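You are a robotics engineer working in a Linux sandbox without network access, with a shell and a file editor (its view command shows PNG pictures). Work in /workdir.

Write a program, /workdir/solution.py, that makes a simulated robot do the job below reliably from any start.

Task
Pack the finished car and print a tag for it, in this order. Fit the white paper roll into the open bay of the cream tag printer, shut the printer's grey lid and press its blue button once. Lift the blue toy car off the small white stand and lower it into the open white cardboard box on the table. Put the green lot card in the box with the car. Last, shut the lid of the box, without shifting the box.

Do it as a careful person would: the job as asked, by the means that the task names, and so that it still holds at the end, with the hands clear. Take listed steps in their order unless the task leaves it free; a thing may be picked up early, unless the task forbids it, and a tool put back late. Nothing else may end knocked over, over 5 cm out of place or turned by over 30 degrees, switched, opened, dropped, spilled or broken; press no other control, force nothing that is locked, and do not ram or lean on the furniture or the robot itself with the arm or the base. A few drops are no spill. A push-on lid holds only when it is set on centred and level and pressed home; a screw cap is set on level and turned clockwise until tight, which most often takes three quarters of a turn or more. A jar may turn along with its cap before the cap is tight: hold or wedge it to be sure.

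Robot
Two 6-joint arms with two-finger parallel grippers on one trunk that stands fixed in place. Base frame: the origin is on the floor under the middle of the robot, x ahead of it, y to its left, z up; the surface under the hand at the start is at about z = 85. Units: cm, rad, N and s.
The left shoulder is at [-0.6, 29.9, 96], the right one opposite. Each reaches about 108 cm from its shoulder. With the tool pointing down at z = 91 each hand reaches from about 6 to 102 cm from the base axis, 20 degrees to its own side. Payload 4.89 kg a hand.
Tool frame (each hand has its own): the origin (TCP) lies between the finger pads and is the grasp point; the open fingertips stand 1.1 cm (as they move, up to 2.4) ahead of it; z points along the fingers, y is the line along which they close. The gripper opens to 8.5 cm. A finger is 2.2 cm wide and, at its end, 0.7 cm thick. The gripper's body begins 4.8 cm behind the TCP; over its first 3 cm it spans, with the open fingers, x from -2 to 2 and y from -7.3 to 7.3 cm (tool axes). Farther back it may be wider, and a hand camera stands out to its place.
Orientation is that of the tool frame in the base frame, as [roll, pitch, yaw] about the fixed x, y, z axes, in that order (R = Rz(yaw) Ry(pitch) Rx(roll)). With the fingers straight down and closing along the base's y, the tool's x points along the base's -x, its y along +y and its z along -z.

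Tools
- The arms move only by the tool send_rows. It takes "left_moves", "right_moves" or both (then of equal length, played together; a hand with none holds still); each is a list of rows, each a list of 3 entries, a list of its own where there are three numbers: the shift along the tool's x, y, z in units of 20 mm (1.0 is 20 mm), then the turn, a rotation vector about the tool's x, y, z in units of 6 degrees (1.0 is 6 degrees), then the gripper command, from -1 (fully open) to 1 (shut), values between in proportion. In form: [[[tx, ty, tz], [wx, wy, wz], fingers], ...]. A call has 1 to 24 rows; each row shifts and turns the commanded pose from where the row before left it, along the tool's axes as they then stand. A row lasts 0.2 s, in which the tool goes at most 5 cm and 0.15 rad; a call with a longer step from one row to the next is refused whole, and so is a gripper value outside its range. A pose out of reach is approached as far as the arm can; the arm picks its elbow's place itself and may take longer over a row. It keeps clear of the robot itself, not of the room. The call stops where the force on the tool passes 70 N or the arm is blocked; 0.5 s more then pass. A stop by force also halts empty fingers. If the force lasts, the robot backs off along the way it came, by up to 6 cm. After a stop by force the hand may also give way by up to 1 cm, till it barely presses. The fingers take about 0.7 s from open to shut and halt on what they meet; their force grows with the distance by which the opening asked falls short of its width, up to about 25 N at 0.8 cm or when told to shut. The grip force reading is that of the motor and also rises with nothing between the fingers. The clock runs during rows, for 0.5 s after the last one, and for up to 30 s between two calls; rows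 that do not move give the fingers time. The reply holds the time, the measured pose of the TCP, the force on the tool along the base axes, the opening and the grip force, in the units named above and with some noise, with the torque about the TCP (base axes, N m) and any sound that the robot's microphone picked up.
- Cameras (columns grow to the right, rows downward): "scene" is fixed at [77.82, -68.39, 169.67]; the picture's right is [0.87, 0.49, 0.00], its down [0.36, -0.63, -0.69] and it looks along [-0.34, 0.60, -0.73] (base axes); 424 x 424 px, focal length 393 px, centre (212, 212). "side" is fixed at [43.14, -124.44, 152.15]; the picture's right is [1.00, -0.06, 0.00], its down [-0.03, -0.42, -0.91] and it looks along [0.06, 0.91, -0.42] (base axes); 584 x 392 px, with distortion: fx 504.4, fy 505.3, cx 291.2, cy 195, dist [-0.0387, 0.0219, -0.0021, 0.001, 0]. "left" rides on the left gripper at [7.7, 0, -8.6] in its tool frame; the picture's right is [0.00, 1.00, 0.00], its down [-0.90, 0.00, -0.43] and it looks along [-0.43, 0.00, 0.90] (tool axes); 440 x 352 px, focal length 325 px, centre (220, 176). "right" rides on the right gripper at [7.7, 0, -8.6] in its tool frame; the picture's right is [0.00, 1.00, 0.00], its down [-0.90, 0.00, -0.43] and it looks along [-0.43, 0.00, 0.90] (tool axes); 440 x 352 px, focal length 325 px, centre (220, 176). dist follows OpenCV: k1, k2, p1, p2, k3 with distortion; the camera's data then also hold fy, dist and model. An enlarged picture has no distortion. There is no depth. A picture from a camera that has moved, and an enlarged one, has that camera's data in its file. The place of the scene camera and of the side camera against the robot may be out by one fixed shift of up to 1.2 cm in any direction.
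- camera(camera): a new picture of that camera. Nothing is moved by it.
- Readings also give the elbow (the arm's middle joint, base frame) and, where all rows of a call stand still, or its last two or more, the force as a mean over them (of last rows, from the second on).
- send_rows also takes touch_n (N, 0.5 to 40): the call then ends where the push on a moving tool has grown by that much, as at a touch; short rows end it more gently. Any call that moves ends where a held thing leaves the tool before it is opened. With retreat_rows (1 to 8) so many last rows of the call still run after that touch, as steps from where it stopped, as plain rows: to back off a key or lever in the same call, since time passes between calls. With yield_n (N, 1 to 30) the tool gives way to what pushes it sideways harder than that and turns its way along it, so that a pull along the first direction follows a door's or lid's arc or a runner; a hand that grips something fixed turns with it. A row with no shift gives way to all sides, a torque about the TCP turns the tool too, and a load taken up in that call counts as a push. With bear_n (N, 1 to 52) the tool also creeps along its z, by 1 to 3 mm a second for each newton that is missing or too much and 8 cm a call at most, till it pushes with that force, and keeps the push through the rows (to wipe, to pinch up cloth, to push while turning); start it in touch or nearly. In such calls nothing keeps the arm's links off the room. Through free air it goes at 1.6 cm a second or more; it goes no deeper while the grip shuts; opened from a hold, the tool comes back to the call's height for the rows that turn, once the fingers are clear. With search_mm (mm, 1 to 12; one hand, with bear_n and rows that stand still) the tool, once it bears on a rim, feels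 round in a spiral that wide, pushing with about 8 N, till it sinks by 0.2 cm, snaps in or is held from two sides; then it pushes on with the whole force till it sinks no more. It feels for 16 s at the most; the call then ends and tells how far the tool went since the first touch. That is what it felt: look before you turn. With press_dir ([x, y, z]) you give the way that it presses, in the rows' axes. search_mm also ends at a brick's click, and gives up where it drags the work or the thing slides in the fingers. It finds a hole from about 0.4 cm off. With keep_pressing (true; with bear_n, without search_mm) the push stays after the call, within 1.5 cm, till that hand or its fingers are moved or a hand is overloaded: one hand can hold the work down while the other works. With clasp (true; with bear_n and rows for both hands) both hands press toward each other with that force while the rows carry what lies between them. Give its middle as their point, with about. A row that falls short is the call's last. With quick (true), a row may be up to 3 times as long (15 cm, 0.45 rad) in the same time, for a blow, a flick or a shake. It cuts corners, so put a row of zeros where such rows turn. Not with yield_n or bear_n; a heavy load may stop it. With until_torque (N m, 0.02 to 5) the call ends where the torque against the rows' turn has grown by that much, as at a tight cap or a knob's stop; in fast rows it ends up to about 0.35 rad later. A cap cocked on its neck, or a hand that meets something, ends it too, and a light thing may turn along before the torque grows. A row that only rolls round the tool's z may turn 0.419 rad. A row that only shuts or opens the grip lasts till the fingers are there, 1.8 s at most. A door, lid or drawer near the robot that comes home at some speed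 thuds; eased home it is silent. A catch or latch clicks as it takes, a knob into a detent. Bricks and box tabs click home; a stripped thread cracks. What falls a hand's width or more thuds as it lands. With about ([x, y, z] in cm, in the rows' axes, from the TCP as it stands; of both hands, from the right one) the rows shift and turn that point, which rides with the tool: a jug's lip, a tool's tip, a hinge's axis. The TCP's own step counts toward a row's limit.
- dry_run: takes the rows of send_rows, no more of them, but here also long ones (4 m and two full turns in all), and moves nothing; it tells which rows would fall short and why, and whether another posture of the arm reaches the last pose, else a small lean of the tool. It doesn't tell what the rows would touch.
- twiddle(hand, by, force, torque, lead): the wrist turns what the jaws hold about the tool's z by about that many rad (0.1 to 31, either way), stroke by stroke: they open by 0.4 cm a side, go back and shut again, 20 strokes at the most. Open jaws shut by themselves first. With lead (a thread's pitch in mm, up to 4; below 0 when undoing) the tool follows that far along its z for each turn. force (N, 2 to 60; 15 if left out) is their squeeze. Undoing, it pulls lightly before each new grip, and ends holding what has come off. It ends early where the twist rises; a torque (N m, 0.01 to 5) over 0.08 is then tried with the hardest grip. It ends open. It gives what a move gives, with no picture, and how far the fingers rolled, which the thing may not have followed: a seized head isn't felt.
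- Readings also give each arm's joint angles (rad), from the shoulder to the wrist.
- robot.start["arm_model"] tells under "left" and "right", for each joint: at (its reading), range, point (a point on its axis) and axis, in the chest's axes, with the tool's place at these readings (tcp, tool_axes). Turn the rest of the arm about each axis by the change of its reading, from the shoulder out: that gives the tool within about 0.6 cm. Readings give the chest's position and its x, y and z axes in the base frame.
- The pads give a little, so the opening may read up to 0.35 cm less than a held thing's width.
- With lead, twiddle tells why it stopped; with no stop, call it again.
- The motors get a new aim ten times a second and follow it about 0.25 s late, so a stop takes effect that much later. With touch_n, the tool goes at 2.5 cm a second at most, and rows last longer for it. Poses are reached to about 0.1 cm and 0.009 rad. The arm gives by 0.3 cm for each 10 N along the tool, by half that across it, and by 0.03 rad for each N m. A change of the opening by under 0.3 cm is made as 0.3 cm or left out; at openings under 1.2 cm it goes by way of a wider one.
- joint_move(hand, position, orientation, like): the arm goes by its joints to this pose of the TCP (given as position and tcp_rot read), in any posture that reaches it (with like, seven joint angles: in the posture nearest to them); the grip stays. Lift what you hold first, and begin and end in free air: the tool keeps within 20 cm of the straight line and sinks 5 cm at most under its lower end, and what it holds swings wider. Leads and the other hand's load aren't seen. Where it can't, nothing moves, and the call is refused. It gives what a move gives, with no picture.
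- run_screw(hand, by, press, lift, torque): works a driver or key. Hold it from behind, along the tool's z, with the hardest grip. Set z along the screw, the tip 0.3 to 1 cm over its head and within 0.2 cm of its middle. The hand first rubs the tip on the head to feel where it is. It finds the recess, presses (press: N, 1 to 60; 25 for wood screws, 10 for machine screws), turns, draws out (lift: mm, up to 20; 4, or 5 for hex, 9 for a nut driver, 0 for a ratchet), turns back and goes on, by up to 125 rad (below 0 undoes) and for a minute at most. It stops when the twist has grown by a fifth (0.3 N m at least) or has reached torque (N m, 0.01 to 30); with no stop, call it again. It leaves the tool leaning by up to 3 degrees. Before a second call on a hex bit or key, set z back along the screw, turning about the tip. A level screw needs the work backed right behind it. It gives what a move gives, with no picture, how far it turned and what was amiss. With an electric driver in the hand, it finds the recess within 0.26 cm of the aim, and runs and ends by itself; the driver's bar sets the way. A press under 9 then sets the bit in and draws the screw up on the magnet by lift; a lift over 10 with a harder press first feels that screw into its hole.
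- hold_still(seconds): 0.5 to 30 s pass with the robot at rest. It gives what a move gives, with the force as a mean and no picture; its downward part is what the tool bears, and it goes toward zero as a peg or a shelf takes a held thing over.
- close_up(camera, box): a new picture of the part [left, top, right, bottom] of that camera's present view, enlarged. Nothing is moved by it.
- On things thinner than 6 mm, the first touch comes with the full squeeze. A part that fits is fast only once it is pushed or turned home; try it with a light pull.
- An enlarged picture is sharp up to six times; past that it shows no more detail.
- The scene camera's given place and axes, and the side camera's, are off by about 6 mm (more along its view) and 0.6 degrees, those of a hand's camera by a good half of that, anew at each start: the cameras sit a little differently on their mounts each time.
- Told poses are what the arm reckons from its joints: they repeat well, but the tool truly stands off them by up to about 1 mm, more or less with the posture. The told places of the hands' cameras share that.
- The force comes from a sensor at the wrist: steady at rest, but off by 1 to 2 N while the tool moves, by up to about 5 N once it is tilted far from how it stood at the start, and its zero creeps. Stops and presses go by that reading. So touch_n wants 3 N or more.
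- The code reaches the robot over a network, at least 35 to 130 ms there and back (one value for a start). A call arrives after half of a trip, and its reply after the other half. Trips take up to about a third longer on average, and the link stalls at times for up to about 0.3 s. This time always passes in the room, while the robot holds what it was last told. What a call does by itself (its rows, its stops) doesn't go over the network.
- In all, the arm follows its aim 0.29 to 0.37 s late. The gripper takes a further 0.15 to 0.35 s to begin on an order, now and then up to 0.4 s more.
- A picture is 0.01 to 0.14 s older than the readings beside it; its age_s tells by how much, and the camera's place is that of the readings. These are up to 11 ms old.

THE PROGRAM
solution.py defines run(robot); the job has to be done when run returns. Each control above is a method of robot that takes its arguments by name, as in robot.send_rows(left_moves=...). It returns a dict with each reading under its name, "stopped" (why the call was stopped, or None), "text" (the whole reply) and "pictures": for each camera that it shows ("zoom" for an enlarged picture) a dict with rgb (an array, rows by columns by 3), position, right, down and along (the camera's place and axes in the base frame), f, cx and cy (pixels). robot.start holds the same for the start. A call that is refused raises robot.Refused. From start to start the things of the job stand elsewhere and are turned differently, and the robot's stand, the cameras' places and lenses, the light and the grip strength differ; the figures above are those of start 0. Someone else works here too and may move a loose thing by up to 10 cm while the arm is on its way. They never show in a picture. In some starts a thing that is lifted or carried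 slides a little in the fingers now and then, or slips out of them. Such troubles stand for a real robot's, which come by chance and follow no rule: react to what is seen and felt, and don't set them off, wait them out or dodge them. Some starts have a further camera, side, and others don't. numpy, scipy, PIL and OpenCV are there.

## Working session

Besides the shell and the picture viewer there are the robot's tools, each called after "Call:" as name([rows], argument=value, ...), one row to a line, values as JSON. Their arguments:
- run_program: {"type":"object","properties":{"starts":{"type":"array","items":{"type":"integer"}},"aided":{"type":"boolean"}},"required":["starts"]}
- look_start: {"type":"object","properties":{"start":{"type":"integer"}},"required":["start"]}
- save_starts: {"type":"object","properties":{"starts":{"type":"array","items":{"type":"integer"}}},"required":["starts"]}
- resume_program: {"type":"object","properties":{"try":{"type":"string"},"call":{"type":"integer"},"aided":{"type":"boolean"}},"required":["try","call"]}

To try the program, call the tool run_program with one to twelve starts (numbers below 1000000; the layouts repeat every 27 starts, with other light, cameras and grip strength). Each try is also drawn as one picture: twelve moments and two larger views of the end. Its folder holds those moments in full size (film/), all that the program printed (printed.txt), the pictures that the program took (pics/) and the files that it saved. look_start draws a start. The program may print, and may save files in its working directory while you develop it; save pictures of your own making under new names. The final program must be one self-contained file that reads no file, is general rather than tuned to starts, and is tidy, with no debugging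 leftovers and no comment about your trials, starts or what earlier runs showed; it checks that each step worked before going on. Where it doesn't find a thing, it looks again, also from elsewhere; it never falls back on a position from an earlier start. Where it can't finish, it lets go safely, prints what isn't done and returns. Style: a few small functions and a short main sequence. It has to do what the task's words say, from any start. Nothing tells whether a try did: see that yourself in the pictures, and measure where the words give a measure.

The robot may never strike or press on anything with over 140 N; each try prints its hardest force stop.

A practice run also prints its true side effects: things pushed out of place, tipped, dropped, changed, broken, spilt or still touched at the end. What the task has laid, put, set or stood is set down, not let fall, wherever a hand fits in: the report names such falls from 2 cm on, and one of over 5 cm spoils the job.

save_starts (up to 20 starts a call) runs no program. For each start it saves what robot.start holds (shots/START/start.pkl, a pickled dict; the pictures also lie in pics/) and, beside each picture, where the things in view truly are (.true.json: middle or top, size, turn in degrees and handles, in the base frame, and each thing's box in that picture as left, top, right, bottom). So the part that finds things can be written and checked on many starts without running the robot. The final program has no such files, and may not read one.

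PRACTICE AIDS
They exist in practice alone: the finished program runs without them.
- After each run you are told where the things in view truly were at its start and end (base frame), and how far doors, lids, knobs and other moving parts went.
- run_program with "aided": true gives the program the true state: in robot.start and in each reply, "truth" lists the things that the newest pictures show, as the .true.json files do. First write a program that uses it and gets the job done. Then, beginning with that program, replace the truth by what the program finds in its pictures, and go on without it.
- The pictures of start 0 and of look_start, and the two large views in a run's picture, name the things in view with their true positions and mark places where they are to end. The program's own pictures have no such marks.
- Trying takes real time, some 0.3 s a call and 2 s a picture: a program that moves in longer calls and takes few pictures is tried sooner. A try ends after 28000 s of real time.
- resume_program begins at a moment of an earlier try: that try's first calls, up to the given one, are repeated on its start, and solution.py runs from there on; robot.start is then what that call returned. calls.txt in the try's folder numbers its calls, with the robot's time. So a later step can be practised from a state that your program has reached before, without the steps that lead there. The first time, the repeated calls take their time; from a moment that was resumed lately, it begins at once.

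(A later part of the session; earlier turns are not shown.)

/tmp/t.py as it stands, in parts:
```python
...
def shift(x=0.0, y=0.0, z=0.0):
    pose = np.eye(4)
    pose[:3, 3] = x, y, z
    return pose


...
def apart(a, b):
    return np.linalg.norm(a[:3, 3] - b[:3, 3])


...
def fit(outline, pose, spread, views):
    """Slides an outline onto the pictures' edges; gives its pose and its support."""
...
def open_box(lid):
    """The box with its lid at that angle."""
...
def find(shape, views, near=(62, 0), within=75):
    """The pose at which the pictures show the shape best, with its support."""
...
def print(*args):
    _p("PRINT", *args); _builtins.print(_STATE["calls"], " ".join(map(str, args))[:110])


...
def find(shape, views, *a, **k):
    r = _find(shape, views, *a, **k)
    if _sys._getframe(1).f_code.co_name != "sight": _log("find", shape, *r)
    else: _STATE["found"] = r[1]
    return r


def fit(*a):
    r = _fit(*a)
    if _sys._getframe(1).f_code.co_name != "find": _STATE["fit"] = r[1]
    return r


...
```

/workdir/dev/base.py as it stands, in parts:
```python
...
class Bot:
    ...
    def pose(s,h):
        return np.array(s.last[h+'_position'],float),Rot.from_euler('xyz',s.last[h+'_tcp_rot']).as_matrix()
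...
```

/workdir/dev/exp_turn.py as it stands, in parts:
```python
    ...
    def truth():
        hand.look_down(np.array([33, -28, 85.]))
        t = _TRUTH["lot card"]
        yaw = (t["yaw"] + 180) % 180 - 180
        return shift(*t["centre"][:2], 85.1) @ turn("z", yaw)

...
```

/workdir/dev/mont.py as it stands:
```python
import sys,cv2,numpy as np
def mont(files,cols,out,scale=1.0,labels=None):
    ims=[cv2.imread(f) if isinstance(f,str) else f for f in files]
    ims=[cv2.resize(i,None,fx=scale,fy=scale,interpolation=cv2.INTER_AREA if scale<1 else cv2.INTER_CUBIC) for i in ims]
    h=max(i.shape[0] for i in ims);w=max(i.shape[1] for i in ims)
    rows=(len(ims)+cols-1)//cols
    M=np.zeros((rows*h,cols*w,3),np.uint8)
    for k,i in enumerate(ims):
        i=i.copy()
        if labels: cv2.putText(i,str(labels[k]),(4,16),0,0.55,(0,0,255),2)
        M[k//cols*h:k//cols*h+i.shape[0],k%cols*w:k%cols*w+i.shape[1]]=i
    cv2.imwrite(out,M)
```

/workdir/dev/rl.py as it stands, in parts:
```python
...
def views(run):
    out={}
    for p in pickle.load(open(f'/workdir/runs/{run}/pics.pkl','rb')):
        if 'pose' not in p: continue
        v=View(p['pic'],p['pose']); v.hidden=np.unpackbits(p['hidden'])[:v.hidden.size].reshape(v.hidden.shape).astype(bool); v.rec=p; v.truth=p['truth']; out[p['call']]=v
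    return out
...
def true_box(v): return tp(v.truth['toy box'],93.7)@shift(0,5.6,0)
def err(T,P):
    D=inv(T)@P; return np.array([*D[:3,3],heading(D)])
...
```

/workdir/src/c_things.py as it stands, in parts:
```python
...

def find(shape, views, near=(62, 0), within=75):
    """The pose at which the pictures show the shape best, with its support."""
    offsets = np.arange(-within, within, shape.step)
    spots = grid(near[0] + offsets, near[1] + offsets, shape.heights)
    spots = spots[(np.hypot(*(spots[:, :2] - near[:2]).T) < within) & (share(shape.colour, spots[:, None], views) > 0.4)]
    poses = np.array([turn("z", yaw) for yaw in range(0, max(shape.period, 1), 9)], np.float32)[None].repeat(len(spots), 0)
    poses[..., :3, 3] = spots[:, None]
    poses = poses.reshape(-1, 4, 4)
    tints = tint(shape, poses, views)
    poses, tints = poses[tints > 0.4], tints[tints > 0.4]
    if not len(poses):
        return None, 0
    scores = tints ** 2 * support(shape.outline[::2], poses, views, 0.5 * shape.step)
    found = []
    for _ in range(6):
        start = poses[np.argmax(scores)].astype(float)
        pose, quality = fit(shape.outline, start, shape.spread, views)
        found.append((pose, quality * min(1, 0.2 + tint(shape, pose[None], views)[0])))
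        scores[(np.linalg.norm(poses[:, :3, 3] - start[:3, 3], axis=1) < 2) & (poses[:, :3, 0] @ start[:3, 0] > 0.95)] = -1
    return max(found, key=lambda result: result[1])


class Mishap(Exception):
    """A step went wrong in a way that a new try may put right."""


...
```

Call:
run_program(starts=[14,9,8,5,17,23], aided=true)

```text
start 14: the program ran to its end; ended at 519 s after 262 calls; force stops 0; side effects: none; picture: runs/081_start14/film.png
truly, at the start (base frame, cm): tag roll middle [43.4, -4.2, 88.0], turned 14.0 degrees; printer roll bay top [84.4, -20.5, 86.4], turned -90.0 degrees; printer lid middle [89.1, -20.5, 98.4], turned to 80.0 degrees (shut 0.0, open 105.0); print button middle [77.5, -23.9, 93.5], slid to -0.0 (shut 0.0, open 0.3); toy car middle [58.7, 39.2, 91.5], turned -35.0 degrees; toy box middle [36.5, 18.6, 89.3], turned -94.0 degrees; lot card middle [39.0, -32.0, 91.7], turned -90.0 degrees; box lid middle [43.1, 18.2, 99.8], turned to 100.0 degrees (shut 0.0, open 150.0); direction switch middle [61.6, -6.5, 103.9], slid to -0.5 (shut -0.5, open 0.5); cordless screwdriver middle [63.5, -6.5, 97.5], turned -90.0 degrees; tape measure middle [39.0, -32.0, 88.3], turned -90.0 degrees; spare wheel middle [55.7, -20.3, 86.0], turned -47.0 degrees; spare wheel middle [59.1, -22.2, 86.0], turned -71.0 degrees; start button middle [61.9, 11.5, 88.7], slid to -0.0 (shut 0.0, open 0.3); parts tray middle [57.5, -19.5, 86.8], turned -88.0 degrees; spare wheel middle [55.8, -16.5, 86.0], turned -82.0 degrees
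truly, at the end (base frame, cm): tag roll middle [43.4, -4.2, 88.0], turned 14.0 degrees; printer roll bay top [84.4, -20.5, 86.4], turned -90.0 degrees; printer lid middle [89.1, -20.5, 98.4], turned to 80.0 degrees (shut 0.0, open 105.0); print button middle [77.5, -23.9, 93.5], slid to -0.0 (shut 0.0, open 0.3); toy car middle [36.0, 18.4, 88.9], turned 176.0 degrees; toy box middle [36.3, 18.6, 89.3], turned -94.0 degrees; lot card middle [40.2, 18.5, 89.0], turned 86.0 degrees; box lid middle [35.7, 18.6, 93.6], turned to -0.0 degrees (shut 0.0, open 150.0); bench scale tare button middle [54.9, -49.0, 86.9], slid to -0.0 (shut 0.0, open 0.2); tape measure middle [39.0, -32.0, 88.3], turned -90.0 degrees; bench scale middle [63.5, -43.5, 85.9], turned -90.0 degrees
truly, parts that move: printer lid turns from 0 (shut) to 105 (open) degrees: 80 at the start, 80 to 80 on the way, 80 at the end; print button slides from 0 (shut) to 3 (open) mm: -0 at the start, -0 to -0 on the way, -0 at the end; box lid turns from 0 (shut) to 150 (open) degrees: 100 at the start, -0 to 101 on the way, -0 at the end; direction switch slides from -5 (shut) to 5 (open) mm: -5 at the start, -5 to -5 on the way, -5 at the end; start button slides from 0 (shut) to 3 (open) mm: -0 at the start, -0 to -0 on the way, -0 at the end; rear right wheel turns from 0 (shut) to 360 (open) degrees: 0 at the start, 0 to 0.3 on the way, 0.3 at the end; front right wheel turns from 0 (shut) to 360 (open) degrees: 0 at the start, 0 to 1.2 on the way, 1 at the end; rear left wheel turns from 0 (shut) to 360 (open) degrees: 0 at the start, -2.2 to 0 on the way, -2.2 at the end
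37 pushed to 93
89 Trouble: the box has moved
262 left: []

start 9: the program ran to its end; ended at 371 s after 189 calls; force stops 0; side effects: none; picture: runs/081_start9/film.png
truly, at the start (base frame, cm): tag roll middle [49.7, -21.3, 88.0], turned 158.0 degrees; printer lid middle [94.1, -20.5, 98.4], turned to 80.0 degrees (shut 0.0, open 105.0); print button middle [82.5, -23.9, 93.5], slid to -0.0 (shut 0.0, open 0.3); toy car middle [63.7, 39.2, 91.5], turned -35.0 degrees; toy box middle [46.2, -1.7, 89.3], turned -89.0 degrees; lot card middle [43.9, -32.0, 91.7], turned -90.0 degrees; box lid middle [52.8, -1.6, 99.8], turned to 100.0 degrees (shut 0.0, open 150.0); direction switch middle [66.5, -6.5, 103.9], slid to -0.5 (shut -0.5, open 0.5); tape measure middle [44.0, -32.0, 88.3], turned -90.0 degrees; cordless screwdriver middle [68.5, -6.5, 97.5], turned -90.0 degrees; spare wheel middle [60.7, -20.3, 86.0], turned -47.0 degrees; parts tray middle [62.5, -19.5, 86.8], turned -88.0 degrees; spare wheel middle [64.1, -22.2, 86.0], turned -71.0 degrees; spare wheel middle [60.8, -16.5, 86.0], turned -82.0 degrees; spare wheel middle [64.3, -18.1, 86.0], turned -58.0 degrees; parts tray middle [58.2, -5.0, 86.2], turned -92.0 degrees
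truly, at the end (base frame, cm): tag roll middle [49.7, -21.3, 88.0], turned 158.0 degrees; printer lid middle [94.1, -20.5, 98.4], turned to 80.0 degrees (shut 0.0, open 105.0); print button middle [82.5, -23.9, 93.5], slid to -0.0 (shut 0.0, open 0.3); toy car middle [45.4, -1.8, 88.9], turned -179.0 degrees; toy box middle [46.0, -1.7, 89.3], turned -90.0 degrees; lot card middle [49.6, -1.8, 88.8], turned 90.0 degrees; box lid middle [45.4, -1.7, 93.6], turned to -0.0 degrees (shut 0.0, open 150.0); tape measure middle [44.0, -32.0, 88.3], turned -90.0 degrees; bench scale tare button middle [59.9, -49.0, 86.9], slid to -0.0 (shut 0.0, open 0.2)
truly, parts that move: printer lid turns from 0 (shut) to 105 (open) degrees: 80 at the start, 80 to 80 on the way, 80 at the end; print button slides from 0 (shut) to 3 (open) mm: -0 at the start, -0 to -0 on the way, -0 at the end; box lid turns from 0 (shut) to 150 (open) degrees: 100 at the start, -0 to 100.7 on the way, -0 at the end; direction switch slides from -5 (shut) to 5 (open) mm: -5 at the start, -5 to -5 on the way, -5 at the end; bench scale tare button slides from 0 (shut) to 2 (open) mm: -0 at the start, -0 to -0 on the way, -0 at the end; front right wheel turns from 0 (shut) to 360 (open) degrees: 0 at the start, -0.1 to 0 on the way, 0 at the end; front left wheel turns from 0 (shut) to 360 (open) degrees: 0 at the start, -0.9 to 0 on the way, -0.2 at the end; rear right wheel turns from 0 (shut) to 360 (open) degrees: 0 at the start, -0.1 to 0 on the way, 0 at the end
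38 pushed to 93
189 left: []

start 8: the program ran to its end; ended at 399 s after 191 calls; force stops 0; side effects: none; picture: runs/081_start8/film.png
truly, at the start (base frame, cm): tag roll middle [38.3, -10.6, 88.0], turned -14.0 degrees; printer lid middle [89.1, -25.5, 98.4], turned to 80.0 degrees (shut 0.0, open 105.0); print button middle [77.5, -28.9, 93.5], slid to -0.0 (shut 0.0, open 0.3); toy car middle [58.7, 34.2, 91.5], turned -35.0 degrees; toy box middle [34.4, 14.5, 89.3], turned -89.0 degrees; lot card middle [38.9, -37.0, 91.7], turned -90.0 degrees; box lid middle [41.0, 14.6, 99.8], turned to 100.0 degrees (shut 0.0, open 150.0); direction switch middle [61.5, -11.5, 103.9], slid to -0.5 (shut -0.5, open 0.5); cordless screwdriver middle [63.5, -11.5, 97.5], turned -90.0 degrees; bonnet screw middle [56.8, 31.5, 92.3], turned -35.0 degrees; car roof middle [59.7, 35.6, 94.1], turned -35.0 degrees; front right wheel middle [52.9, 32.3, 89.7], turned to 0.0 degrees (shut 0.0, open 360.0); roof screw middle [60.1, 36.2, 94.2], turned -35.0 degrees; front left wheel middle [58.9, 28.1, 89.7], turned to 0.0 degrees (shut 0.0, open 360.0); tape measure middle [39.0, -37.0, 88.3], turned -90.0 degrees; car roof middle [56.0, 16.4, 85.3], turned -80.0 degrees
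truly, at the end (base frame, cm): tag roll middle [38.3, -10.6, 88.0], turned -14.0 degrees; printer lid middle [89.1, -25.5, 98.4], turned to 80.0 degrees (shut 0.0, open 105.0); toy car middle [33.3, 14.4, 88.9], turned 180.0 degrees; toy box middle [33.9, 14.4, 89.3], turned -90.0 degrees; lot card middle [37.5, 14.2, 89.0], turned -90.0 degrees; box lid middle [33.3, 14.4, 93.6], turned to -0.0 degrees (shut 0.0, open 150.0); tape measure middle [39.0, -37.0, 88.3], turned -90.0 degrees; bench scale tare button middle [54.9, -54.0, 86.9], slid to -0.0 (shut 0.0, open 0.2); bench scale middle [63.5, -48.5, 85.9], turned -90.0 degrees
truly, parts that move: printer lid turns from 0 (shut) to 105 (open) degrees: 80 at the start, 80 to 80 on the way, 80 at the end; print button slides from 0 (shut) to 3 (open) mm: -0 at the start, -0 to -0 on the way, -0 at the end; box lid turns from 0 (shut) to 150 (open) degrees: 100 at the start, -0 to 101.9 on the way, -0 at the end; direction switch slides from -5 (shut) to 5 (open) mm: -5 at the start, -5 to -5 on the way, -5 at the end; front right wheel turns from 0 (shut) to 360 (open) degrees: 0 at the start, 0 to 0.5 on the way, 0.5 at the end; front left wheel turns from 0 (shut) to 360 (open) degrees: 0 at the start, 0 to 1.9 on the way, 1.9 at the end; rear right wheel turns from 0 (shut) to 360 (open) degrees: 0 at the start, 0 to 0 on the way, 0 at the end; rear left wheel turns from 0 (shut) to 360 (open) degrees: 0 at the start, 0 to 0.6 on the way, 0.6 at the end
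38 pushed to 91
191 left: []

start 5: the program ran to its end; ended at 376 s after 187 calls; force stops 0; side effects: none; picture: runs/081_start5/film.png
truly, at the start (base frame, cm): tag roll middle [49.1, -25.5, 88.0], turned -140.0 degrees; printer roll bay top [89.4, -25.5, 86.4], turned -90.0 degrees; printer lid middle [94.1, -25.5, 98.4], turned to 80.0 degrees (shut 0.0, open 105.0); print button middle [82.5, -28.9, 93.5], slid to -0.0 (shut 0.0, open 0.3); toy car middle [63.7, 34.2, 91.5], turned -35.0 degrees; toy box middle [46.9, -5.5, 89.3], turned -87.0 degrees; lot card middle [43.9, -37.0, 91.7], turned -90.0 degrees; box lid middle [53.5, -5.2, 99.8], turned to 100.0 degrees (shut 0.0, open 150.0); direction switch middle [66.5, -11.5, 103.9], slid to -0.5 (shut -0.5, open 0.5); tape measure middle [44.0, -37.0, 88.3], turned -90.0 degrees; cordless screwdriver middle [68.5, -11.5, 97.5], turned -90.0 degrees; spare wheel middle [60.7, -25.3, 86.0], turned -47.0 degrees; parts tray middle [62.5, -24.5, 86.8], turned -88.0 degrees; spare wheel middle [64.1, -27.2, 86.0], turned -71.0 degrees; spare wheel middle [60.8, -21.5, 86.0], turned -82.0 degrees; spare wheel middle [64.3, -23.1, 86.0], turned -58.0 degrees
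truly, at the end (base frame, cm): tag roll middle [49.1, -25.5, 88.0], turned -140.0 degrees; printer roll bay top [89.4, -25.5, 86.4], turned -90.0 degrees; printer lid middle [94.1, -25.5, 98.4], turned to 80.0 degrees (shut 0.0, open 105.0); print button middle [82.5, -28.9, 93.5], slid to -0.0 (shut 0.0, open 0.3); toy car middle [46.4, -5.9, 88.9], turned -178.0 degrees; toy box middle [46.7, -5.5, 89.3], turned -88.0 degrees; lot card middle [50.6, -5.2, 89.0], turned 92.0 degrees; box lid middle [46.1, -5.6, 93.6], turned to -0.0 degrees (shut 0.0, open 150.0); tape measure middle [44.0, -37.0, 88.3], turned -90.0 degrees; bench scale tare button middle [59.9, -54.0, 86.9], slid to -0.0 (shut 0.0, open 0.2); bench scale middle [68.5, -48.5, 85.9], turned -90.0 degrees
truly, parts that move: printer lid turns from 0 (shut) to 105 (open) degrees: 80 at the start, 80 to 80 on the way, 80 at the end; print button slides from 0 (shut) to 3 (open) mm: -0 at the start, -0 to -0 on the way, -0 at the end; box lid turns from 0 (shut) to 150 (open) degrees: 100 at the start, -0 to 100.8 on the way, -0 at the end; direction switch slides from -5 (shut) to 5 (open) mm: -5 at the start, -5 to -5 on the way, -5 at the end; rear right wheel turns from 0 (shut) to 360 (open) degrees: 0 at the start, 0 to 0 on the way, 0 at the end; front right wheel turns from 0 (shut) to 360 (open) degrees: 0 at the start, 0 to 0.1 on the way, 0.1 at the end; bench scale tare button slides from 0 (shut) to 2 (open) mm: -0 at the start, -0 to -0 on the way, -0 at the end; stop button slides from 0 (shut) to 3 (open) mm: -0 at the start, -0 to -0 on the way, -0 at the end
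37 pushed to 96
187 left: []

start 17: the program ran to its end; ended at 362 s after 187 calls; force stops 0; side effects: none; picture: runs/081_start17/film.png
truly, at the start (base frame, cm): tag roll middle [48.0, -8.7, 88.0], turned 62.0 degrees; printer lid middle [94.1, -25.5, 98.4], turned to 80.0 degrees (shut 0.0, open 105.0); print button middle [82.5, -28.9, 93.5], slid to -0.0 (shut 0.0, open 0.3); toy car middle [63.7, 34.2, 91.5], turned -35.0 degrees; toy box middle [43.7, 9.8, 89.3], turned -6.0 degrees; lot card middle [44.0, -37.0, 91.7], turned -90.0 degrees; box lid middle [44.3, 16.4, 99.8], turned to 100.0 degrees (shut 0.0, open 150.0); tape measure middle [44.0, -37.0, 88.3], turned -90.0 degrees; cordless screwdriver middle [68.5, -11.5, 97.5], turned -90.0 degrees; spare wheel middle [60.7, -25.3, 86.0], turned -47.0 degrees; parts tray middle [62.5, -24.5, 86.8], turned -88.0 degrees; spare wheel middle [60.8, -21.5, 86.0], turned -82.0 degrees; start button middle [66.9, 6.5, 88.7], slid to -0.0 (shut 0.0, open 0.3); bonnet screw middle [61.8, 31.5, 92.3], turned -35.0 degrees; car roof middle [61.0, 16.5, 85.3], turned -80.0 degrees; spare wheel middle [64.1, -27.2, 86.0], turned -71.0 degrees
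truly, at the end (base frame, cm): tag roll middle [48.0, -8.7, 88.0], turned 62.0 degrees; printer lid middle [94.1, -25.5, 98.4], turned to 80.0 degrees (shut 0.0, open 105.0); print button middle [82.5, -28.9, 93.5], slid to -0.0 (shut 0.0, open 0.3); toy car middle [43.8, 8.9, 88.9], turned -96.0 degrees; toy box middle [43.7, 9.4, 89.3], turned -6.0 degrees; lot card middle [44.3, 13.1, 88.9], turned -6.0 degrees; box lid middle [43.6, 8.8, 93.6], turned to -0.0 degrees (shut 0.0, open 150.0); tape measure middle [44.0, -37.0, 88.3], turned -90.0 degrees; bench scale tare button middle [59.9, -54.0, 86.9], slid to -0.0 (shut 0.0, open 0.2); bench scale middle [68.5, -48.5, 85.9], turned -90.0 degrees
truly, parts that move: printer lid turns from 0 (shut) to 105 (open) degrees: 80 at the start, 80 to 80 on the way, 80 at the end; print button slides from 0 (shut) to 3 (open) mm: -0 at the start, -0 to -0 on the way, -0 at the end; box lid turns from 0 (shut) to 150 (open) degrees: 100 at the start, -0 to 100.1 on the way, -0 at the end; start button slides from 0 (shut) to 3 (open) mm: -0 at the start, -0 to -0 on the way, -0 at the end; rear right wheel turns from 0 (shut) to 360 (open) degrees: 0 at the start, -0.2 to 0.2 on the way, 0.2 at the end; front right wheel turns from 0 (shut) to 360 (open) degrees: 0 at the start, -0.1 to 0.3 on the way, 0.3 at the end; direction switch slides from -5 (shut) to 5 (open) mm: -5 at the start, -5 to -5 on the way, -5 at the end; bench scale tare button slides from 0 (shut) to 2 (open) mm: -0 at the start, -0 to -0 on the way, -0 at the end
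38 pushed to 90
187 left: []

start 23: the program ran to its end; ended at 1022 s after 700 calls; force stops 0; side effects: box was pushed out of place; picture: runs/081_start23/film.png
truly, at the start (base frame, cm): tag roll middle [37.8, -28.0, 88.0], turned -61.0 degrees; printer roll bay top [84.4, -25.5, 86.4], turned -90.0 degrees; printer lid middle [89.1, -25.5, 98.4], turned to 80.0 degrees (shut 0.0, open 105.0); print button middle [77.5, -28.9, 93.5], slid to -0.0 (shut 0.0, open 0.3); toy car middle [58.7, 34.2, 91.5], turned -35.0 degrees; toy box middle [41.7, 10.5, 89.3], turned -95.0 degrees; lot card middle [38.9, -37.0, 91.7], turned -90.0 degrees; box lid middle [48.3, 9.9, 99.8], turned to 100.0 degrees (shut 0.0, open 150.0); direction switch middle [61.5, -11.5, 103.9], slid to -0.5 (shut -0.5, open 0.5); cordless screwdriver middle [63.5, -11.5, 97.5], turned -90.0 degrees; tape measure middle [39.0, -37.0, 88.3], turned -90.0 degrees; start button middle [61.9, 6.5, 88.7], slid to -0.0 (shut 0.0, open 0.3); car roof middle [56.0, 16.4, 85.3], turned -80.0 degrees; bonnet screw middle [56.8, 31.5, 92.3], turned -35.0 degrees; spare wheel middle [55.7, -25.3, 86.0], turned -47.0 degrees; stop button middle [61.9, 0.5, 88.7], slid to -0.0 (shut 0.0, open 0.3)
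truly, at the end (base frame, cm): tag roll middle [37.8, -28.0, 88.0], turned -61.0 degrees; printer roll bay top [84.4, -25.5, 86.4], turned -90.0 degrees; printer lid middle [89.1, -25.5, 98.4], turned to 80.0 degrees (shut 0.0, open 105.0); print button middle [77.5, -28.9, 93.5], slid to -0.0 (shut 0.0, open 0.3); toy car middle [30.1, 8.5, 88.8], turned -3.0 degrees; toy box middle [50.8, 10.1, 89.3], turned -80.0 degrees; lot card middle [38.9, -37.0, 91.7], turned -90.0 degrees; box lid middle [50.2, 10.0, 94.0], turned to 3.3 degrees (shut 0.0, open 150.0); tape measure middle [39.0, -37.0, 88.3], turned -90.0 degrees; bench scale tare button middle [54.9, -54.0, 86.9], slid to -0.0 (shut 0.0, open 0.2); bench scale middle [63.5, -48.5, 85.9], turned -90.0 degrees
truly, parts that move: printer lid turns from 0 (shut) to 105 (open) degrees: 80 at the start, 80 to 80 on the way, 80 at the end; print button slides from 0 (shut) to 3 (open) mm: -0 at the start, -0 to -0 on the way, -0 at the end; box lid turns from 0 (shut) to 150 (open) degrees: 100 at the start, 3.3 to 100 on the way, 3.3 at the end; direction switch slides from -5 (shut) to 5 (open) mm: -5 at the start, -5 to -5 on the way, -5 at the end; start button slides from 0 (shut) to 3 (open) mm: -0 at the start, -0 to -0 on the way, -0 at the end; stop button slides from 0 (shut) to 3 (open) mm: -0 at the start, -0 to -0 on the way, -0 at the end; front right wheel turns from 0 (shut) to 360 (open) degrees: 0 at the start, -3.5 to 12.8 on the way, 12.8 at the end; rear right wheel turns from 0 (shut) to 360 (open) degrees: 0 at the start, -3.2 to 39 on the way, 39 at the end
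38 pushed to 87
93 Trouble: the box has moved
148 Trouble: the car slipped out of the fingers
161 Trouble: the box is no longer in sight
286 Trouble: the car is nowhere in sight
388 Trouble: the car is nowhere in sight
490 Trouble: the car is nowhere in sight
592 Trouble: the car is nowhere in sight
694 Trouble: the car is nowhere in sight
700 left: ['lower the car into the box', 'put the card in the box', 'shut the box']
```

```bash
cd /workdir && for s in 14 23; do echo "## $s"; grep -E "BOXMEAN|box|Trouble|stopped|==" runs/081_start$s/log.txt | cut -c1-150 | head -27; done; sed -n 1,40p dev/rl.py
```

```text
## 14
[25] find box q 0.59 at [42.34 18.19 93.7 ] -94 err [ 0.    0.25 -0.  ] -0.0
[29] check (other 0.00) box q 0.65 at [42.15 18.21 93.7 ] -94 err [-0.    0.06 -0.  ] 0.5
[29] BOXMEAN1 lid 100.0 true 100.0 box q 0.00 at [42.15 18.21 93.7 ] -94 err [-0.    0.06 -0.  ] 0.5
[33] t=54.8 TRUTH box lid [42.4, 18.2, 99.9] by 0.7 yaw None tilt None now 93.7
[37] == pack_car t 64.3 cpu 9.3
[61] find box q 0.48 at [41.09 18.27 93.7 ] -94 err [ 0.01 -1.   -0.  ] 0.3
[65] check (other 0.58) box q 0.50 at [40.86 18.09 93.7 ] -94 err [ 0.21 -1.21 -0.  ] 0.3
[69] check (other 0.53) box q 0.43 at [40.89 18.4  93.7 ] -94 err [-0.11 -1.2  -0.  ] 0.2
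[69] BOXMEAN2 lid 100.0 true 93.7 box q 0.00 at [40.88 18.24 93.7 ] -94 err [ 0.05 -1.21 -0.  ] 0.3
[89] lower_into_box (other 0.53) box q 0.53 at [42.26 18.4  93.7 ] -94 err [-0.21  0.16 -0.  ] 0.1
[89] PRINT Trouble: the box has moved
[99] t=182.1 send_rows stopped=stopped in row 12 (left hand): TOUCH [] w=5.65,8.53
[108] check (other 0.54) box q 0.46 at [40.93 18.23 93.7 ] -94 err [ 0.05 -1.15 -0.  ] 0.2
[108] BOXMEAN1 lid 100.0 true 93.7 box q 0.00 at [40.93 18.23 93.7 ] -94 err [ 0.05 -1.15 -0.  ] 0.2
[136] check (other 0.60) box q 0.60 at [42.24 17.99 93.7 ] -94 err [ 0.21  0.17 -0.  ] 0.0
[140] check (other 0.50) box q 0.50 at [42.24 18.4  93.7 ] -94 err [-0.2   0.14 -0.  ] 0.3
[140] BOXMEAN2 lid 93.0 true 93.7 box q 0.00 at [42.24 18.19 93.7 ] -94 err [ 0.01  0.15 -0.  ] 0.2
[144] t=266.1 TRUTH box lid [43.1, 18.2, 99.8] by 0.7 yaw None tilt None now 100.1
[153] check (other 0.00) box q 0.70 at [42.1  18.05 93.7 ] -94 err [ 0.16  0.03 -0.  ] 0.5
[157] check (other 0.00) box q 0.69 at [42.17 18.3  93.7 ] -94 err [-0.1   0.07 -0.  ] 0.2
[157] BOXMEAN2 lid 100.0 true 100.1 box q 0.00 at [42.14 18.18 93.7 ] -94 err [ 0.03  0.05 -0.  ] 0.4
[177] lower_into_box (other 0.00) box q 0.70 at [42.31 18.41 93.7 ] -94 err [-0.21  0.21 -0.  ] 0.3
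[179] lower_into_box (other 0.41) box q 0.53 at [42.34 18.43 93.7 ] -94 err [-0.24  0.24 -0.  ] 0.1
[182] t=345.2 send_rows stopped=stopped in row 6 (left hand): TOUCH [] w=5.65,8.53
[183] t=346.6 TRUTH toy box [36.4, 18.6, 89.3] by 0.1 yaw -94.0 tilt 0 now None
[184] t=351.2 TRUTH toy box [36.3, 18.6, 89.3] by 0.1 yaw -94.0 tilt 0 now None
[189] check (other 0.00) box q 0.70 at [42.05 18.17 93.7 ] -94 err [ 0.03  0.16 -0.  ] -0.1
## 23
[25] find box q 0.57 at [47.41 10.06 93.7 ] -95 err [-0.06  0.13 -0.  ] -0.3
[29] check (other 0.57) box q 0.57 at [47.46  9.85 93.7 ] -95 err [ 0.14  0.2  -0.  ] 0.3
[29] BOXMEAN1 lid 99.0 true 100.0 box q 0.00 at [47.46  9.85 93.7 ] -95 err [ 0.14  0.2  -0.  ] 0.3
[33] t=53.7 TRUTH box lid [47.1, 10.0, 99.9] by 1.2 yaw None tilt None now 88.7
[38] == pack_car t 65.4 cpu 10.5
[62] find box q 0.29 at [38.12 11.11 93.7 ] 82 err [-0.3  -9.22 -0.  ] 177.3
[85] find box q 0.49 at [47.59 10.06 93.7 ] -95 err [-0.07  0.31 -0.  ] 0.2
[89] check (other 0.28) box q 0.59 at [47.3   9.44 93.7 ] -95 err [ 0.56  0.07 -0.  ] -0.2
[93] check (other 0.42) box q 0.31 at [38.06 10.93 93.7 ] 85 err [-0.11 -9.27 -0.  ] -179.9
[93] PRINT Trouble: the box has moved
[104] check (other 0.39) box q 0.56 at [35.96 10.49 93.7 ] 85 err [  0.51 -11.32  -0.  ] 179.8
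[108] check (other 0.45) box q 0.54 at [35.93 11.16 93.7 ] 85 err [ -0.15 -11.41  -0.  ] 179.9
[108] BOXMEAN2 lid 80.0 true 88.7 box q 0.00 at [35.94 10.82 93.7 ] 85 err [  0.18 -11.36  -0.  ] 179.8
[122] check (other 0.32) box q 0.49 at [35.98 10.52 93.7 ] 85 err [  0.48 -11.3   -0.  ] 179.6
[126] check (other 0.47) box q 0.55 at [35.94 11.19 93.7 ] 85 err [ -0.19 -11.39  -0.  ] -180.0
[126] BOXMEAN2 lid 104.0 true 88.7 box q 0.00 at [35.96 10.86 93.7 ] 85 err [  0.14 -11.35  -0.  ] 179.8
[147] lower_into_box (other 0.36) box q 0.32 at [35.89 11.45 93.7 ] 85 err [ -0.44 -11.47  -0.  ] 179.5
[148] t=263.0 TRUTH toy box [48.7, 9.8, 92.0] by 7.5 yaw -96.0 tilt 50 now None
[148] t=263.0 TRUTH box lid [52.1, 9.5, 95.5] by 6.7 yaw None tilt None now 4.7
[148] t=263.0 send_rows stopped=stopped in row 10 (left hand): the held thing left the tool [] w=5.68,8.52
[148] PRINT Trouble: the car slipped out of the fingers
[149] t=265.4 TRUTH toy box [50.8, 10.1, 89.3] by 3.4 yaw -80.0 tilt 0 now None
[149] t=265.4 TRUTH box lid [50.2, 10.0, 94.0] by 2.5 yaw None tilt None now 3.3
[149] t=265.4 send_rows stopped= ['heard: thud'] w=6.52,8.52
[161] lost box 0.18176241063359957 0.20112985838402542
[161] PRINT Trouble: the box is no longer in sight
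[191] find box q 0.33 at [45.25  9.2  93.7 ] 100 err [ -0.08 -11.22  -0.  ] 180.0
# loader of the views of a run (dev/tail.py format)
import pickle,glob,sys
for f in sorted(glob.glob('/workdir/src/[a-e]_*.py')): exec(open(f).read())
sys.path.insert(0,'/workdir/dev')
from mont import mont
np.set_printoptions(precision=2,suppress=True,linewidth=170)
def views(run):
    out={}
    for p in pickle.load(open(f'/workdir/runs/{run}/pics.pkl','rb')):
        if 'pose' not in p: continue
        v=View(p['pic'],p['pose']); v.hidden=np.unpackbits(p['hidden'])[:v.hidden.size].reshape(v.hidden.shape).astype(bool); v.rec=p; v.truth=p['truth']; out[p['call']]=v
    return out
def tp(t,z=None,dy=0): return shift(*t["centre"][:2], t["centre"][2] if z is None else z) @ turn("z", t.get("yaw", 0) + dy)
def true_box(v): return tp(v.truth['toy box'],93.7)@shift(0,5.6,0)
def err(T,P):
    D=inv(T)@P; return np.array([*D[:3,3],heading(D)])
def draw(v,items=(),s=2,gamma=0.8,crop=None):
    im=cv2.resize((np.clip(v.rgb*0.85,0,1)**gamma*255).astype(np.uint8)[...,::-1],None,fx=s,fy=s,interpolation=cv2.INTER_CUBIC)
    allp=[]
    for (o,T),col in zip(items,[(0,0,255),(0,160,0),(255,0,255),(255,0,0)]*3):
        for u in v.pixels(apply(T,o[:,0] if o.ndim==3 else o)):
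            if abs(u).max()<5000: cv2.circle(im,tuple(int(x) for x in np.round((u+0.5)*s-0.5)),1,col,-1); allp.append((u+.5)*s)
    if crop:
        c=np.mean(allp,0).astype(int); x=int(np.clip(c[0]-crop//2,0,im.shape[1]-crop)); y=int(np.clip(c[1]-crop//2,0,im.shape[0]-crop)); im=im[y:y+crop,x:x+crop]
    return im
```

```bash
cd /workdir && cat > dev/t_lid.py <<'E'
exec(open('/workdir/dev/rl.py').read())
import re,time
LIDS=list(range(70,125,6))
SH={a:open_box(a) for a in LIDS}
def calls(run,pat):
    return [(int(m.group(1)),l) for l in open(f'/workdir/runs/{run}/log.txt') for m in [re.match(r'\[(\d+)\] '+pat,l)] if m]
rng=np.random.default_rng(0)
for run in sys.argv[1:]:
    V=views(run); seen=set()
    for c,l in calls(run,r'check \(other .*\) box'):
        v=V[c]; true=v.truth['box lid']['now']
        if v.truth['toy box'].get('tilt') or true<50: continue
        key=(round(true),tuple(np.round(v.pose[:3,0],1)))
        if key in seen: continue
        seen.add(key)
        T=true_box(v); P=T@shift(*rng.normal(0,0.5,2))
        t=time.time()
        r={a:fit(SH[a].outline,P,SH[a].spread,[v]) for a in LIDS}
        b=max(r,key=lambda a:r[a][1])
        print(run[-8:],c,'true',true,'best',b,round(r[b][1],2),err(T,r[b][0])[[0,1,3]],'| 100:',round(r[100][1],2),err(T,r[100][0])[[1]],' '.join(f'{int(100*r[a][1])}' for a in LIDS),round(time.time()-t,1))
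E
python3 dev/t_lid.py 080_start9 080_start14 081_start14 081_start23 081_start17 081_start8 080_start1154 2>&1 | cut -c1-170 | head -70
```

```text
0_start9 29 true 100.0 best 100 0.62 [ 0.15 -0.07  0.03] | 100: 0.62 [-0.07] 35 35 37 40 39 61 51 41 45 46 0.1
0_start9 42 true 70.3 best 70 0.44 [ 0.2   0.03 -0.31] | 100: 0.26 [0.37] 44 26 31 28 27 26 27 29 34 32 0.1
0_start9 47 true 70.3 best 70 0.51 [ 0.07  0.01 -0.19] | 100: 0.37 [0.03] 50 35 35 36 37 37 36 38 36 36 0.1
0_start9 51 true 70.3 best 70 0.61 [ 0.12  0.16 -0.17] | 100: 0.4 [0.11] 61 46 43 41 39 39 39 40 40 40 0.1
0_start9 77 true 70.3 best 82 0.47 [ 0.09 -4.15 -0.21] | 100: 0.31 [0.01] 44 31 47 28 28 30 32 32 32 30 0.1
0_start9 81 true 70.3 best 70 0.45 [ 0.13  0.05 -0.17] | 100: 0.31 [0.03] 45 28 28 28 28 31 34 36 34 33 0.1
_start14 29 true 100.0 best 100 0.66 [-0.01  0.07  0.37] | 100: 0.66 [0.07] 38 39 42 42 41 66 52 40 41 43 0.1
_start14 42 true 79.7 best 82 0.45 [-0.03 -0.38  0.4 ] | 100: 0.3 [-1.56] 31 34 44 41 40 29 33 34 36 37 0.1
_start14 47 true 79.7 best 82 0.6 [ 0.08 -0.06  0.87] | 100: 0.45 [-0.04] 40 45 59 48 45 44 44 44 43 43 0.1
_start14 51 true 79.7 best 82 0.52 [-0.08  0.06  0.21] | 100: 0.44 [0.1] 43 48 52 50 46 43 45 46 47 49 0.1
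_start14 65 true 98.7 best 100 0.65 [ 0.22 -0.29  0.11] | 100: 0.65 [-0.29] 27 40 42 46 46 65 54 38 41 41 0.1
_start14 69 true 98.7 best 106 0.54 [-0.12  0.11  0.25] | 100: 0.53 [-0.21] 38 40 39 43 43 52 53 42 44 46 0.1
_start14 146 true 99.0 best 106 0.58 [0.   0.15 0.2 ] | 100: 0.53 [-0.25] 43 47 43 44 50 53 57 44 52 52 0.1
_start14 268 true 99.5 best 100 0.61 [ 0.17 -0.12  0.49] | 100: 0.61 [-0.12] 42 46 49 45 47 60 56 46 46 48 0.1
_start14 272 true 99.5 best 106 0.55 [-0.09  0.19  0.25] | 100: 0.53 [0.06] 38 39 39 40 44 53 55 46 47 47 0.1
_start14 428 true 101.4 best 100 0.73 [0.04 0.22 0.15] | 100: 0.73 [0.22] 39 44 45 43 47 72 54 49 52 52 0.1
_start14 456 true 101.4 best 100 0.72 [0.13 0.18 0.51] | 100: 0.72 [0.18] 40 43 46 44 44 72 51 50 41 44 0.1
_start14 460 true 101.4 best 100 0.68 [-0.05  0.18  0.21] | 100: 0.68 [0.18] 35 37 40 37 40 67 47 44 45 45 0.1
_start14 522 true 103.0 best 94 0.53 [-0.03  0.23  0.15] | 100: 0.51 [0.22] 37 42 41 40 52 50 51 49 50 49 0.1
_start14 550 true 103.0 best 106 0.58 [ 0.15 -0.66  0.15] | 100: 0.51 [0.41] 38 43 44 42 54 51 58 48 43 43 0.1
_start14 554 true 103.0 best 94 0.55 [-0.16  0.21  0.06] | 100: 0.55 [0.21] 40 43 41 42 54 54 51 52 52 51 0.1
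_start14 606 true 114.7 best 112 0.6 [-0.02  0.25  0.25] | 100: 0.44 [0.26] 30 39 41 38 40 43 50 59 41 47 0.1
_start14 611 true 114.7 best 112 0.62 [-0.13  0.19  0.23] | 100: 0.42 [0.18] 37 42 39 38 38 42 47 62 54 53 0.1
_start14 615 true 114.7 best 112 0.61 [0.09 0.19 0.54] | 100: 0.43 [-0.29] 45 50 49 47 43 42 52 60 59 56 0.1
_start14 675 true 150.0 best 124 0.46 [-0.07  0.25  0.48] | 100: 0.41 [0.24] 35 41 37 37 38 40 43 46 46 46 0.1
_start14 29 true 100.0 best 100 0.65 [-0.    0.06  0.46] | 100: 0.65 [0.06] 37 36 40 38 40 65 51 39 40 42 0.1
_start14 65 true 93.7 best 94 0.62 [0.13 0.01 0.55] | 100: 0.58 [0.16] 41 53 45 44 62 58 41 42 42 42 0.1
_start14 69 true 93.7 best 94 0.62 [-0.1   0.02  0.25] | 100: 0.53 [0.15] 37 42 48 42 62 53 39 43 45 47 0.1
_start14 108 true 93.7 best 94 0.58 [0.03 0.05 0.57] | 100: 0.54 [0.26] 38 56 39 48 57 53 43 44 48 49 0.1
_start14 153 true 100.1 best 100 0.7 [0.16 0.03 0.47] | 100: 0.7 [0.03] 36 36 43 47 47 69 54 43 43 41 0.1
_start14 157 true 100.1 best 100 0.69 [-0.1   0.07  0.25] | 100: 0.69 [0.07] 35 35 38 40 40 68 50 33 40 41 0.1
_start14 189 true 101.0 best 100 0.7 [ 0.03  0.16 -0.07] | 100: 0.7 [0.16] 36 41 42 38 40 69 48 44 46 42 0.1
_start14 194 true 101.0 best 100 0.64 [-0.05  0.12 -0.16] | 100: 0.64 [0.12] 34 35 38 39 40 63 43 45 40 40 0.1
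_start14 198 true 101.0 best 100 0.67 [ 0.2   0.11 -0.01] | 100: 0.67 [0.11] 37 38 43 46 48 66 46 49 45 41 0.1
_start23 29 true 100.0 best 106 0.57 [ 0.18  0.32 -0.38] | 100: 0.57 [0.2] 41 42 41 46 43 56 56 50 55 54 0.1
_start23 89 true 88.7 best 88 0.74 [ 0.54  0.09 -0.16] | 100: 0.59 [0.07] 44 67 52 73 60 59 59 63 62 61 0.1
_start23 93 true 88.7 best 82 0.57 [-0.    1.35 -0.06] | 100: 0.31 [-0.38] 48 55 57 46 34 31 46 46 36 39 0.1
_start23 108 true 88.7 best 88 0.62 [-0.12  0.03  0.3 ] | 100: 0.45 [-0.01] 42 52 49 61 46 45 49 51 51 50 0.1
_start23 122 true 88.7 best 88 0.69 [ 0.53  0.14 -0.1 ] | 100: 0.44 [0.13] 45 51 59 69 48 44 47 50 49 47 0.1
_start17 29 true 100.0 best 100 0.77 [-0.02  0.08  0.4 ] | 100: 0.77 [0.08] 44 46 52 52 53 76 62 50 48 48 0.1
_start17 66 true 90.7 best 82 0.61 [0.1  0.31 0.35] | 100: 0.44 [-0.08] 44 47 61 60 46 44 43 43 45 46 0.1
_start17 70 true 90.7 best 82 0.59 [0.12 0.1  0.3 ] | 100: 0.45 [-0.26] 41 46 58 56 50 44 40 43 46 49 0.1
_start17 85 true 98.6 best 100 0.63 [ 0.07 -0.05  0.23] | 100: 0.63 [-0.05] 49 49 51 54 52 63 60 48 50 51 0.1
_start17 89 true 98.6 best 100 0.63 [ 0.07 -0.28  0.32] | 100: 0.63 [-0.28] 48 47 51 51 49 62 59 50 53 57 0.1
_start17 127 true 100.1 best 100 0.72 [ 0.15 -0.02 -0.2 ] | 100: 0.72 [-0.02] 43 42 48 46 43 72 53 43 46 48 0.1
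_start17 131 true 100.1 best 100 0.76 [ 0.13  0.13 -0.3 ] | 100: 0.76 [0.13] 46 46 53 48 44 75 55 45 46 46 0.1
1_start8 29 true 100.0 best 100 0.69 [0.2  0.01 0.04] | 100: 0.69 [0.01] 39 37 43 39 51 69 48 40 41 43 0.1
1_start8 66 true 92.0 best 94 0.66 [ 0.2  -0.38 -0.06] | 100: 0.49 [-0.22] 40 42 48 52 65 48 42 42 43 44 0.1
1_start8 70 true 92.0 best 94 0.62 [ 0.2  -0.34 -0.25] | 100: 0.53 [0.02] 41 57 46 53 62 52 42 44 46 47 0.1
1_start8 84 true 99.0 best 100 0.65 [ 0.2  -0.22 -0.11] | 100: 0.65 [-0.22] 34 39 42 43 46 64 49 39 39 40 0.1
1_start8 88 true 99.0 best 100 0.71 [ 0.08 -0.24 -0.03] | 100: 0.71 [-0.24] 41 41 47 47 45 70 53 45 46 48 0.1
1_start8 120 true 101.9 best 100 0.56 [0.06 0.14 0.07] | 100: 0.56 [0.14] 40 41 45 40 51 55 43 41 42 45 0.1
1_start8 125 true 101.9 best 100 0.6 [ 0.03  0.09 -0.18] | 100: 0.6 [0.09] 42 43 46 46 53 60 45 41 45 48 0.1
1_start8 129 true 101.9 best 100 0.57 [ 0.14  0.24 -0.03] | 100: 0.57 [0.24] 39 40 46 44 49 56 44 45 39 40 0.1
tart1154 29 true 94.3 best 94 0.67 [-0.01 -0.06  0.13] | 100: 0.6 [0.11] 42 45 47 47 67 60 50 45 41 45 0.1
tart1154 34 true 94.3 best 94 0.66 [-0.27 -0.02  0.05] | 100: 0.59 [0.19] 39 43 46 52 66 58 51 47 42 48 0.1
tart1154 38 true 94.3 best 94 0.7 [0.14 0.12 0.34] | 100: 0.68 [0.35] 47 50 51 53 69 67 57 50 45 48 0.1
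tart1154 51 true 101.0 best 100 0.68 [-0.26  0.04 -0.04] | 100: 0.68 [0.04] 37 40 41 42 44 67 52 48 44 45 0.1
tart1154 55 true 101.0 best 100 0.7 [0.13 0.14 0.69] | 100: 0.7 [0.14] 47 54 54 55 50 69 64 53 46 46 0.1
tart1154 89 true 102.0 best 100 0.62 [ 0.06  0.12 -0.29] | 100: 0.62 [0.12] 47 46 53 45 48 62 59 59 51 49 0.1
tart1154 94 true 102.0 best 100 0.69 [0.14 0.3  0.29] | 100: 0.69 [0.3] 39 41 52 48 57 69 57 54 44 45 0.1
tart1154 98 true 102.0 best 100 0.65 [-0.25  0.2  -0.36] | 100: 0.65 [0.2] 39 42 49 42 49 65 56 58 50 48 0.1
```

```bash
cd /workdir && cat > dev/t_lid2.py <<'E'
exec(open('/workdir/dev/rl.py').read())
import re,time
LIDS=[70,76,82,88,94,100,106,112]
SH={a:open_box(a) for a in LIDS}
for run in sys.argv[1:]:
    V=views(run)
    cs=[int(m.group(1)) for l in open(f'/workdir/runs/{run}/log.txt') for m in [re.match(r'\[(\d+)\] find box',l)] if m]
    for c in cs[:3]:
        vs=[V[k] for k in sorted(V) if k<=c][-7:]
        v=vs[-1]; true=v.truth['box lid']['now']
        if v.truth['toy box'].get('tilt') or true<50: continue
        T=true_box(v); t=time.time()
        r={a:find(SH[a],vs) for a in LIDS}
        b=max(r,key=lambda a:r[a][1])
        print(run[-8:],c,'true',true,'best',b,err(T,r[b][0])[[0,1,3]],' '.join(f"{int(100*r[a][1])}{'' if apart(T,r[a][0])<0.7 else '~' if apart(T,r[a][0])<3 else 'X'}" for a in LIDS),round(time.time()-t,1))
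E
python3 dev/t_lid2.py 081_start14 081_start23 081_start17 081_start8 081_start9 081_start5 080_start1154 $(ls runs | grep -E "^06[78]_") 2>&1 | cut -c1-170 | head -70; for d in runs/*/pics.pkl; do echo $d | cut -d/ -f2 | cut -d_ -f1; done | uniq -c | tr '\n' ' '
```

```text
_start14 25 true 100.0 best 100 [ 0.    0.25 -0.04] 40 54X 43X 44 44 58 48 38 7.3
_start14 61 true 93.7 best 94 [ 0.01  0.22 -0.04] 38~ 54X 41X 38X 57 47~ 33 38~ 7.5
_start23 25 true 100.0 best 100 [-0.06  0.13 -0.25] 40X 44X 42X 41 42 57 47 39 7.7
_start23 62 true 88.7 best 88 [ 0.03  0.45 -0.39] 35X 39X 37X 50 34X 28X 31X 32X 7.7
_start23 85 true 88.7 best 88 [ 0.01  0.31 -0.62] 44X 47 50 60 50 48 46 45 6.6
_start17 25 true 100.0 best 100 [0.03 0.07 0.46] 43 43 40 41 39 53 43 38 7.4
_start17 62 true 90.7 best 82 [0.04 0.12 0.45] 36 36 44 39 39 40 35 33X 7.6
1_start8 25 true 100.0 best 100 [-0.03  0.15 -0.11] 49X 47X 46X 45~ 48~ 56 45 39 7.0
1_start8 62 true 92.0 best 94 [-0.03 -0.12  0.11] 50X 40X 44X 40 60 41 35X 34X 6.9
1_start9 25 true 100.0 best 100 [ 0.1   0.13 -0.57] 46X 48 50X 48X 51 62 55 54 7.3
1_start9 62 true 92.9 best 100 [ 0.12  0.15 -0.64] 46X 50 50X 49 53 53 53 46 7.5
1_start5 25 true 100.0 best 100 [ 0.17  0.4  -0.45] 39 40 40X 44X 41~ 50 43 41 7.2
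1_start5 61 true 95.9 best 94 [ 0.2   0.39 -0.1 ] 43 44 43X 49X 52 47 46 43 7.5
tart1154 25 true 94.3 best 94 [ 0.11 -0.08  0.01] 47 50 55 53 66 56 56 56 7.5
7_start0 25 true 100.0 best 100 [ 0.24  0.16 -0.6 ] 52X 50X 48 51 52 69 54 46 8.0
7_start1 25 true 100.0 best 100 [ 0.36 -0.07 -0.26] 50X 52X 48X 46X 47 56 45 43 8.1
7_start2 25 true 100.0 best 100 [-0.17  0.1   0.66] 44 41X 40 39 46 63 46 46 7.6
7_start3 25 true 100.0 best 106 [-16.51  23.06 -76.2 ] 39X 34 34 35 35 46 49X 30X 7.8
7_start5 25 true 100.0 best 100 [ 0.2   0.36 -0.3 ] 38 41 39X 45X 42 51 44 43 7.2
7_start8 25 true 100.0 best 100 [ 0.03  0.12 -0.81] 51X 43X 45X 39X 47~ 56 46 41X 7.2
8_start1 25 true 100.0 best 100 [ 0.35 -0.06 -0.11] 49X 49X 46X 44X 45 56 46 42 7.5
_start10 25 true 100.0 best 100 [ 0.    0.19 -0.75] 38X 40X 38X 38X 41 58 45 42 8.3
_start13 25 true 100.0 best 100 [-0.07 -0.04 -0.67] 51 53 51X 50 49 72 61 55 8.2
_start17 25 true 100.0 best 100 [0.05 0.1  0.47] 43 42 39 40 39 54 42 38 7.5
8_start4 25 true 100.0 best 100 [-0.33  0.18 -0.51] 49 48 48 47 49 58 46 44 8.0
8_start8 25 true 100.0 best 100 [ 0.02  0.16 -0.27] 51X 43X 45X 41~ 48~ 53 46 38 7.1
      1 011       1 012       1 013       6 014       8 015       3 016       6 017       6 018       4 019       4 020       1 021       6 022       3 023       3 024       8 025       1 026       1 027       1 028       1 029       1 030       1 031       1 032       8 033      10 034       8 035       6 036       1 037       1 038       1 039       7 040      12 042       6 043      12 044       6 045      12 046       2 052       3 056       3 057       2 058       1 062       1 063       1 064       1 065       1 066       6 067       6 068       1 070       4 080       6 081 
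```

```bash
cd /workdir && cat > dev/t_lid3.py <<'E'
exec(open('/workdir/dev/rl.py').read())
import re,time,inspect
src=open('/workdir/src/c_things.py').read()
f=src[src.index('def find('):src.index('class Mishap')].replace('def find(','def find_all(').replace('return max(found, key=lambda result: result[1])','return found').replace('range(6)','range(10)')
exec(f)
S=open_box(100)
for run in sys.argv[1:]:
    try: V=views(run)
    except Exception as e: continue
    cs=[int(m.group(1)) for l in open(f'/workdir/runs/{run}/log.txt') for m in [re.match(r'\[(\d+)\] find box',l)] if m]
    if not cs or cs[0]>30: continue
    vs=[V[k] for k in sorted(V) if k<=cs[0]][-7:]
    if 'toy box' not in vs[-1].truth: continue
    T=true_box(vs[-1]); r=find_all(S,vs)
    ok=[(q,k) for k,(p,q) in enumerate(r) if apart(p,T)<0.8 and abs(err(T,p)[3])<3]
    bad=[(q,k,p) for k,(p,q) in enumerate(r) if apart(p,T)>2.5]
    b=max(bad,key=lambda x:x[0]) if bad else (0,0,T)
    print(run,len(vs),'true %.2f rank %d'%(max(ok)[0],min(k for q,k in ok)) if ok else 'MISSED','false %.2f rank %d'%b[:2],b[2][:2,3].round(),err(T,b[2])[3].round(),flush=True)
E
python3 dev/t_lid3.py $(ls runs | grep -E "^0(4[0-6]|5[0-9]|6[0-9]|70)_") > /tmp/lid3.txt 2>&1; awk '{d=$4-$8; print d, $0}' /tmp/lid3.txt | sort -n | head -14; wc -l /tmp/lid3.txt; grep -c MISSED /tmp/lid3.txt; awk '$6>0' /tmp/lid3.txt
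```

```text
0.02 044_start58 6 true 0.47 rank 0 false 0.45 rank 8 [49. 10.] -180.0
0.1 042_start51 6 true 0.52 rank 0 false 0.42 rank 2 [41.  1.] 179.0
0.1 043_start51 6 true 0.52 rank 0 false 0.42 rank 2 [41.  1.] -180.0
0.12 068_start4 7 true 0.59 rank 0 false 0.47 rank 4 [49.  9.] 180.0
0.13 044_start57 6 true 0.55 rank 0 false 0.42 rank 4 [38.  3.] -179.0
0.13 046_start71 6 true 0.50 rank 0 false 0.37 rank 9 [43.  4.] -179.0
0.14 052_start1014 6 true 0.45 rank 0 false 0.31 rank 2 [41. 22.] 180.0
0.14 067_start1 7 true 0.56 rank 0 false 0.42 rank 8 [37.  5.] 180.0
0.15 042_start44 6 true 0.53 rank 0 false 0.38 rank 9 [43.  4.] -179.0
0.15 044_start62 6 true 0.54 rank 0 false 0.39 rank 9 [29. 14.] 180.0
0.15 045_start1 6 true 0.59 rank 0 false 0.44 rank 9 [37.  5.] 180.0
0.15 058_start1025 7 true 0.56 rank 0 false 0.41 rank 6 [32. 39.] 159.0
0.16 067_start3 7 true 0.46 rank 0 false 0.30 rank 6 [37.  3.] -179.0
0.16 068_start1 7 true 0.57 rank 0 false 0.41 rank 8 [37.  5.] 180.0
78 /tmp/lid3.txt
0
```

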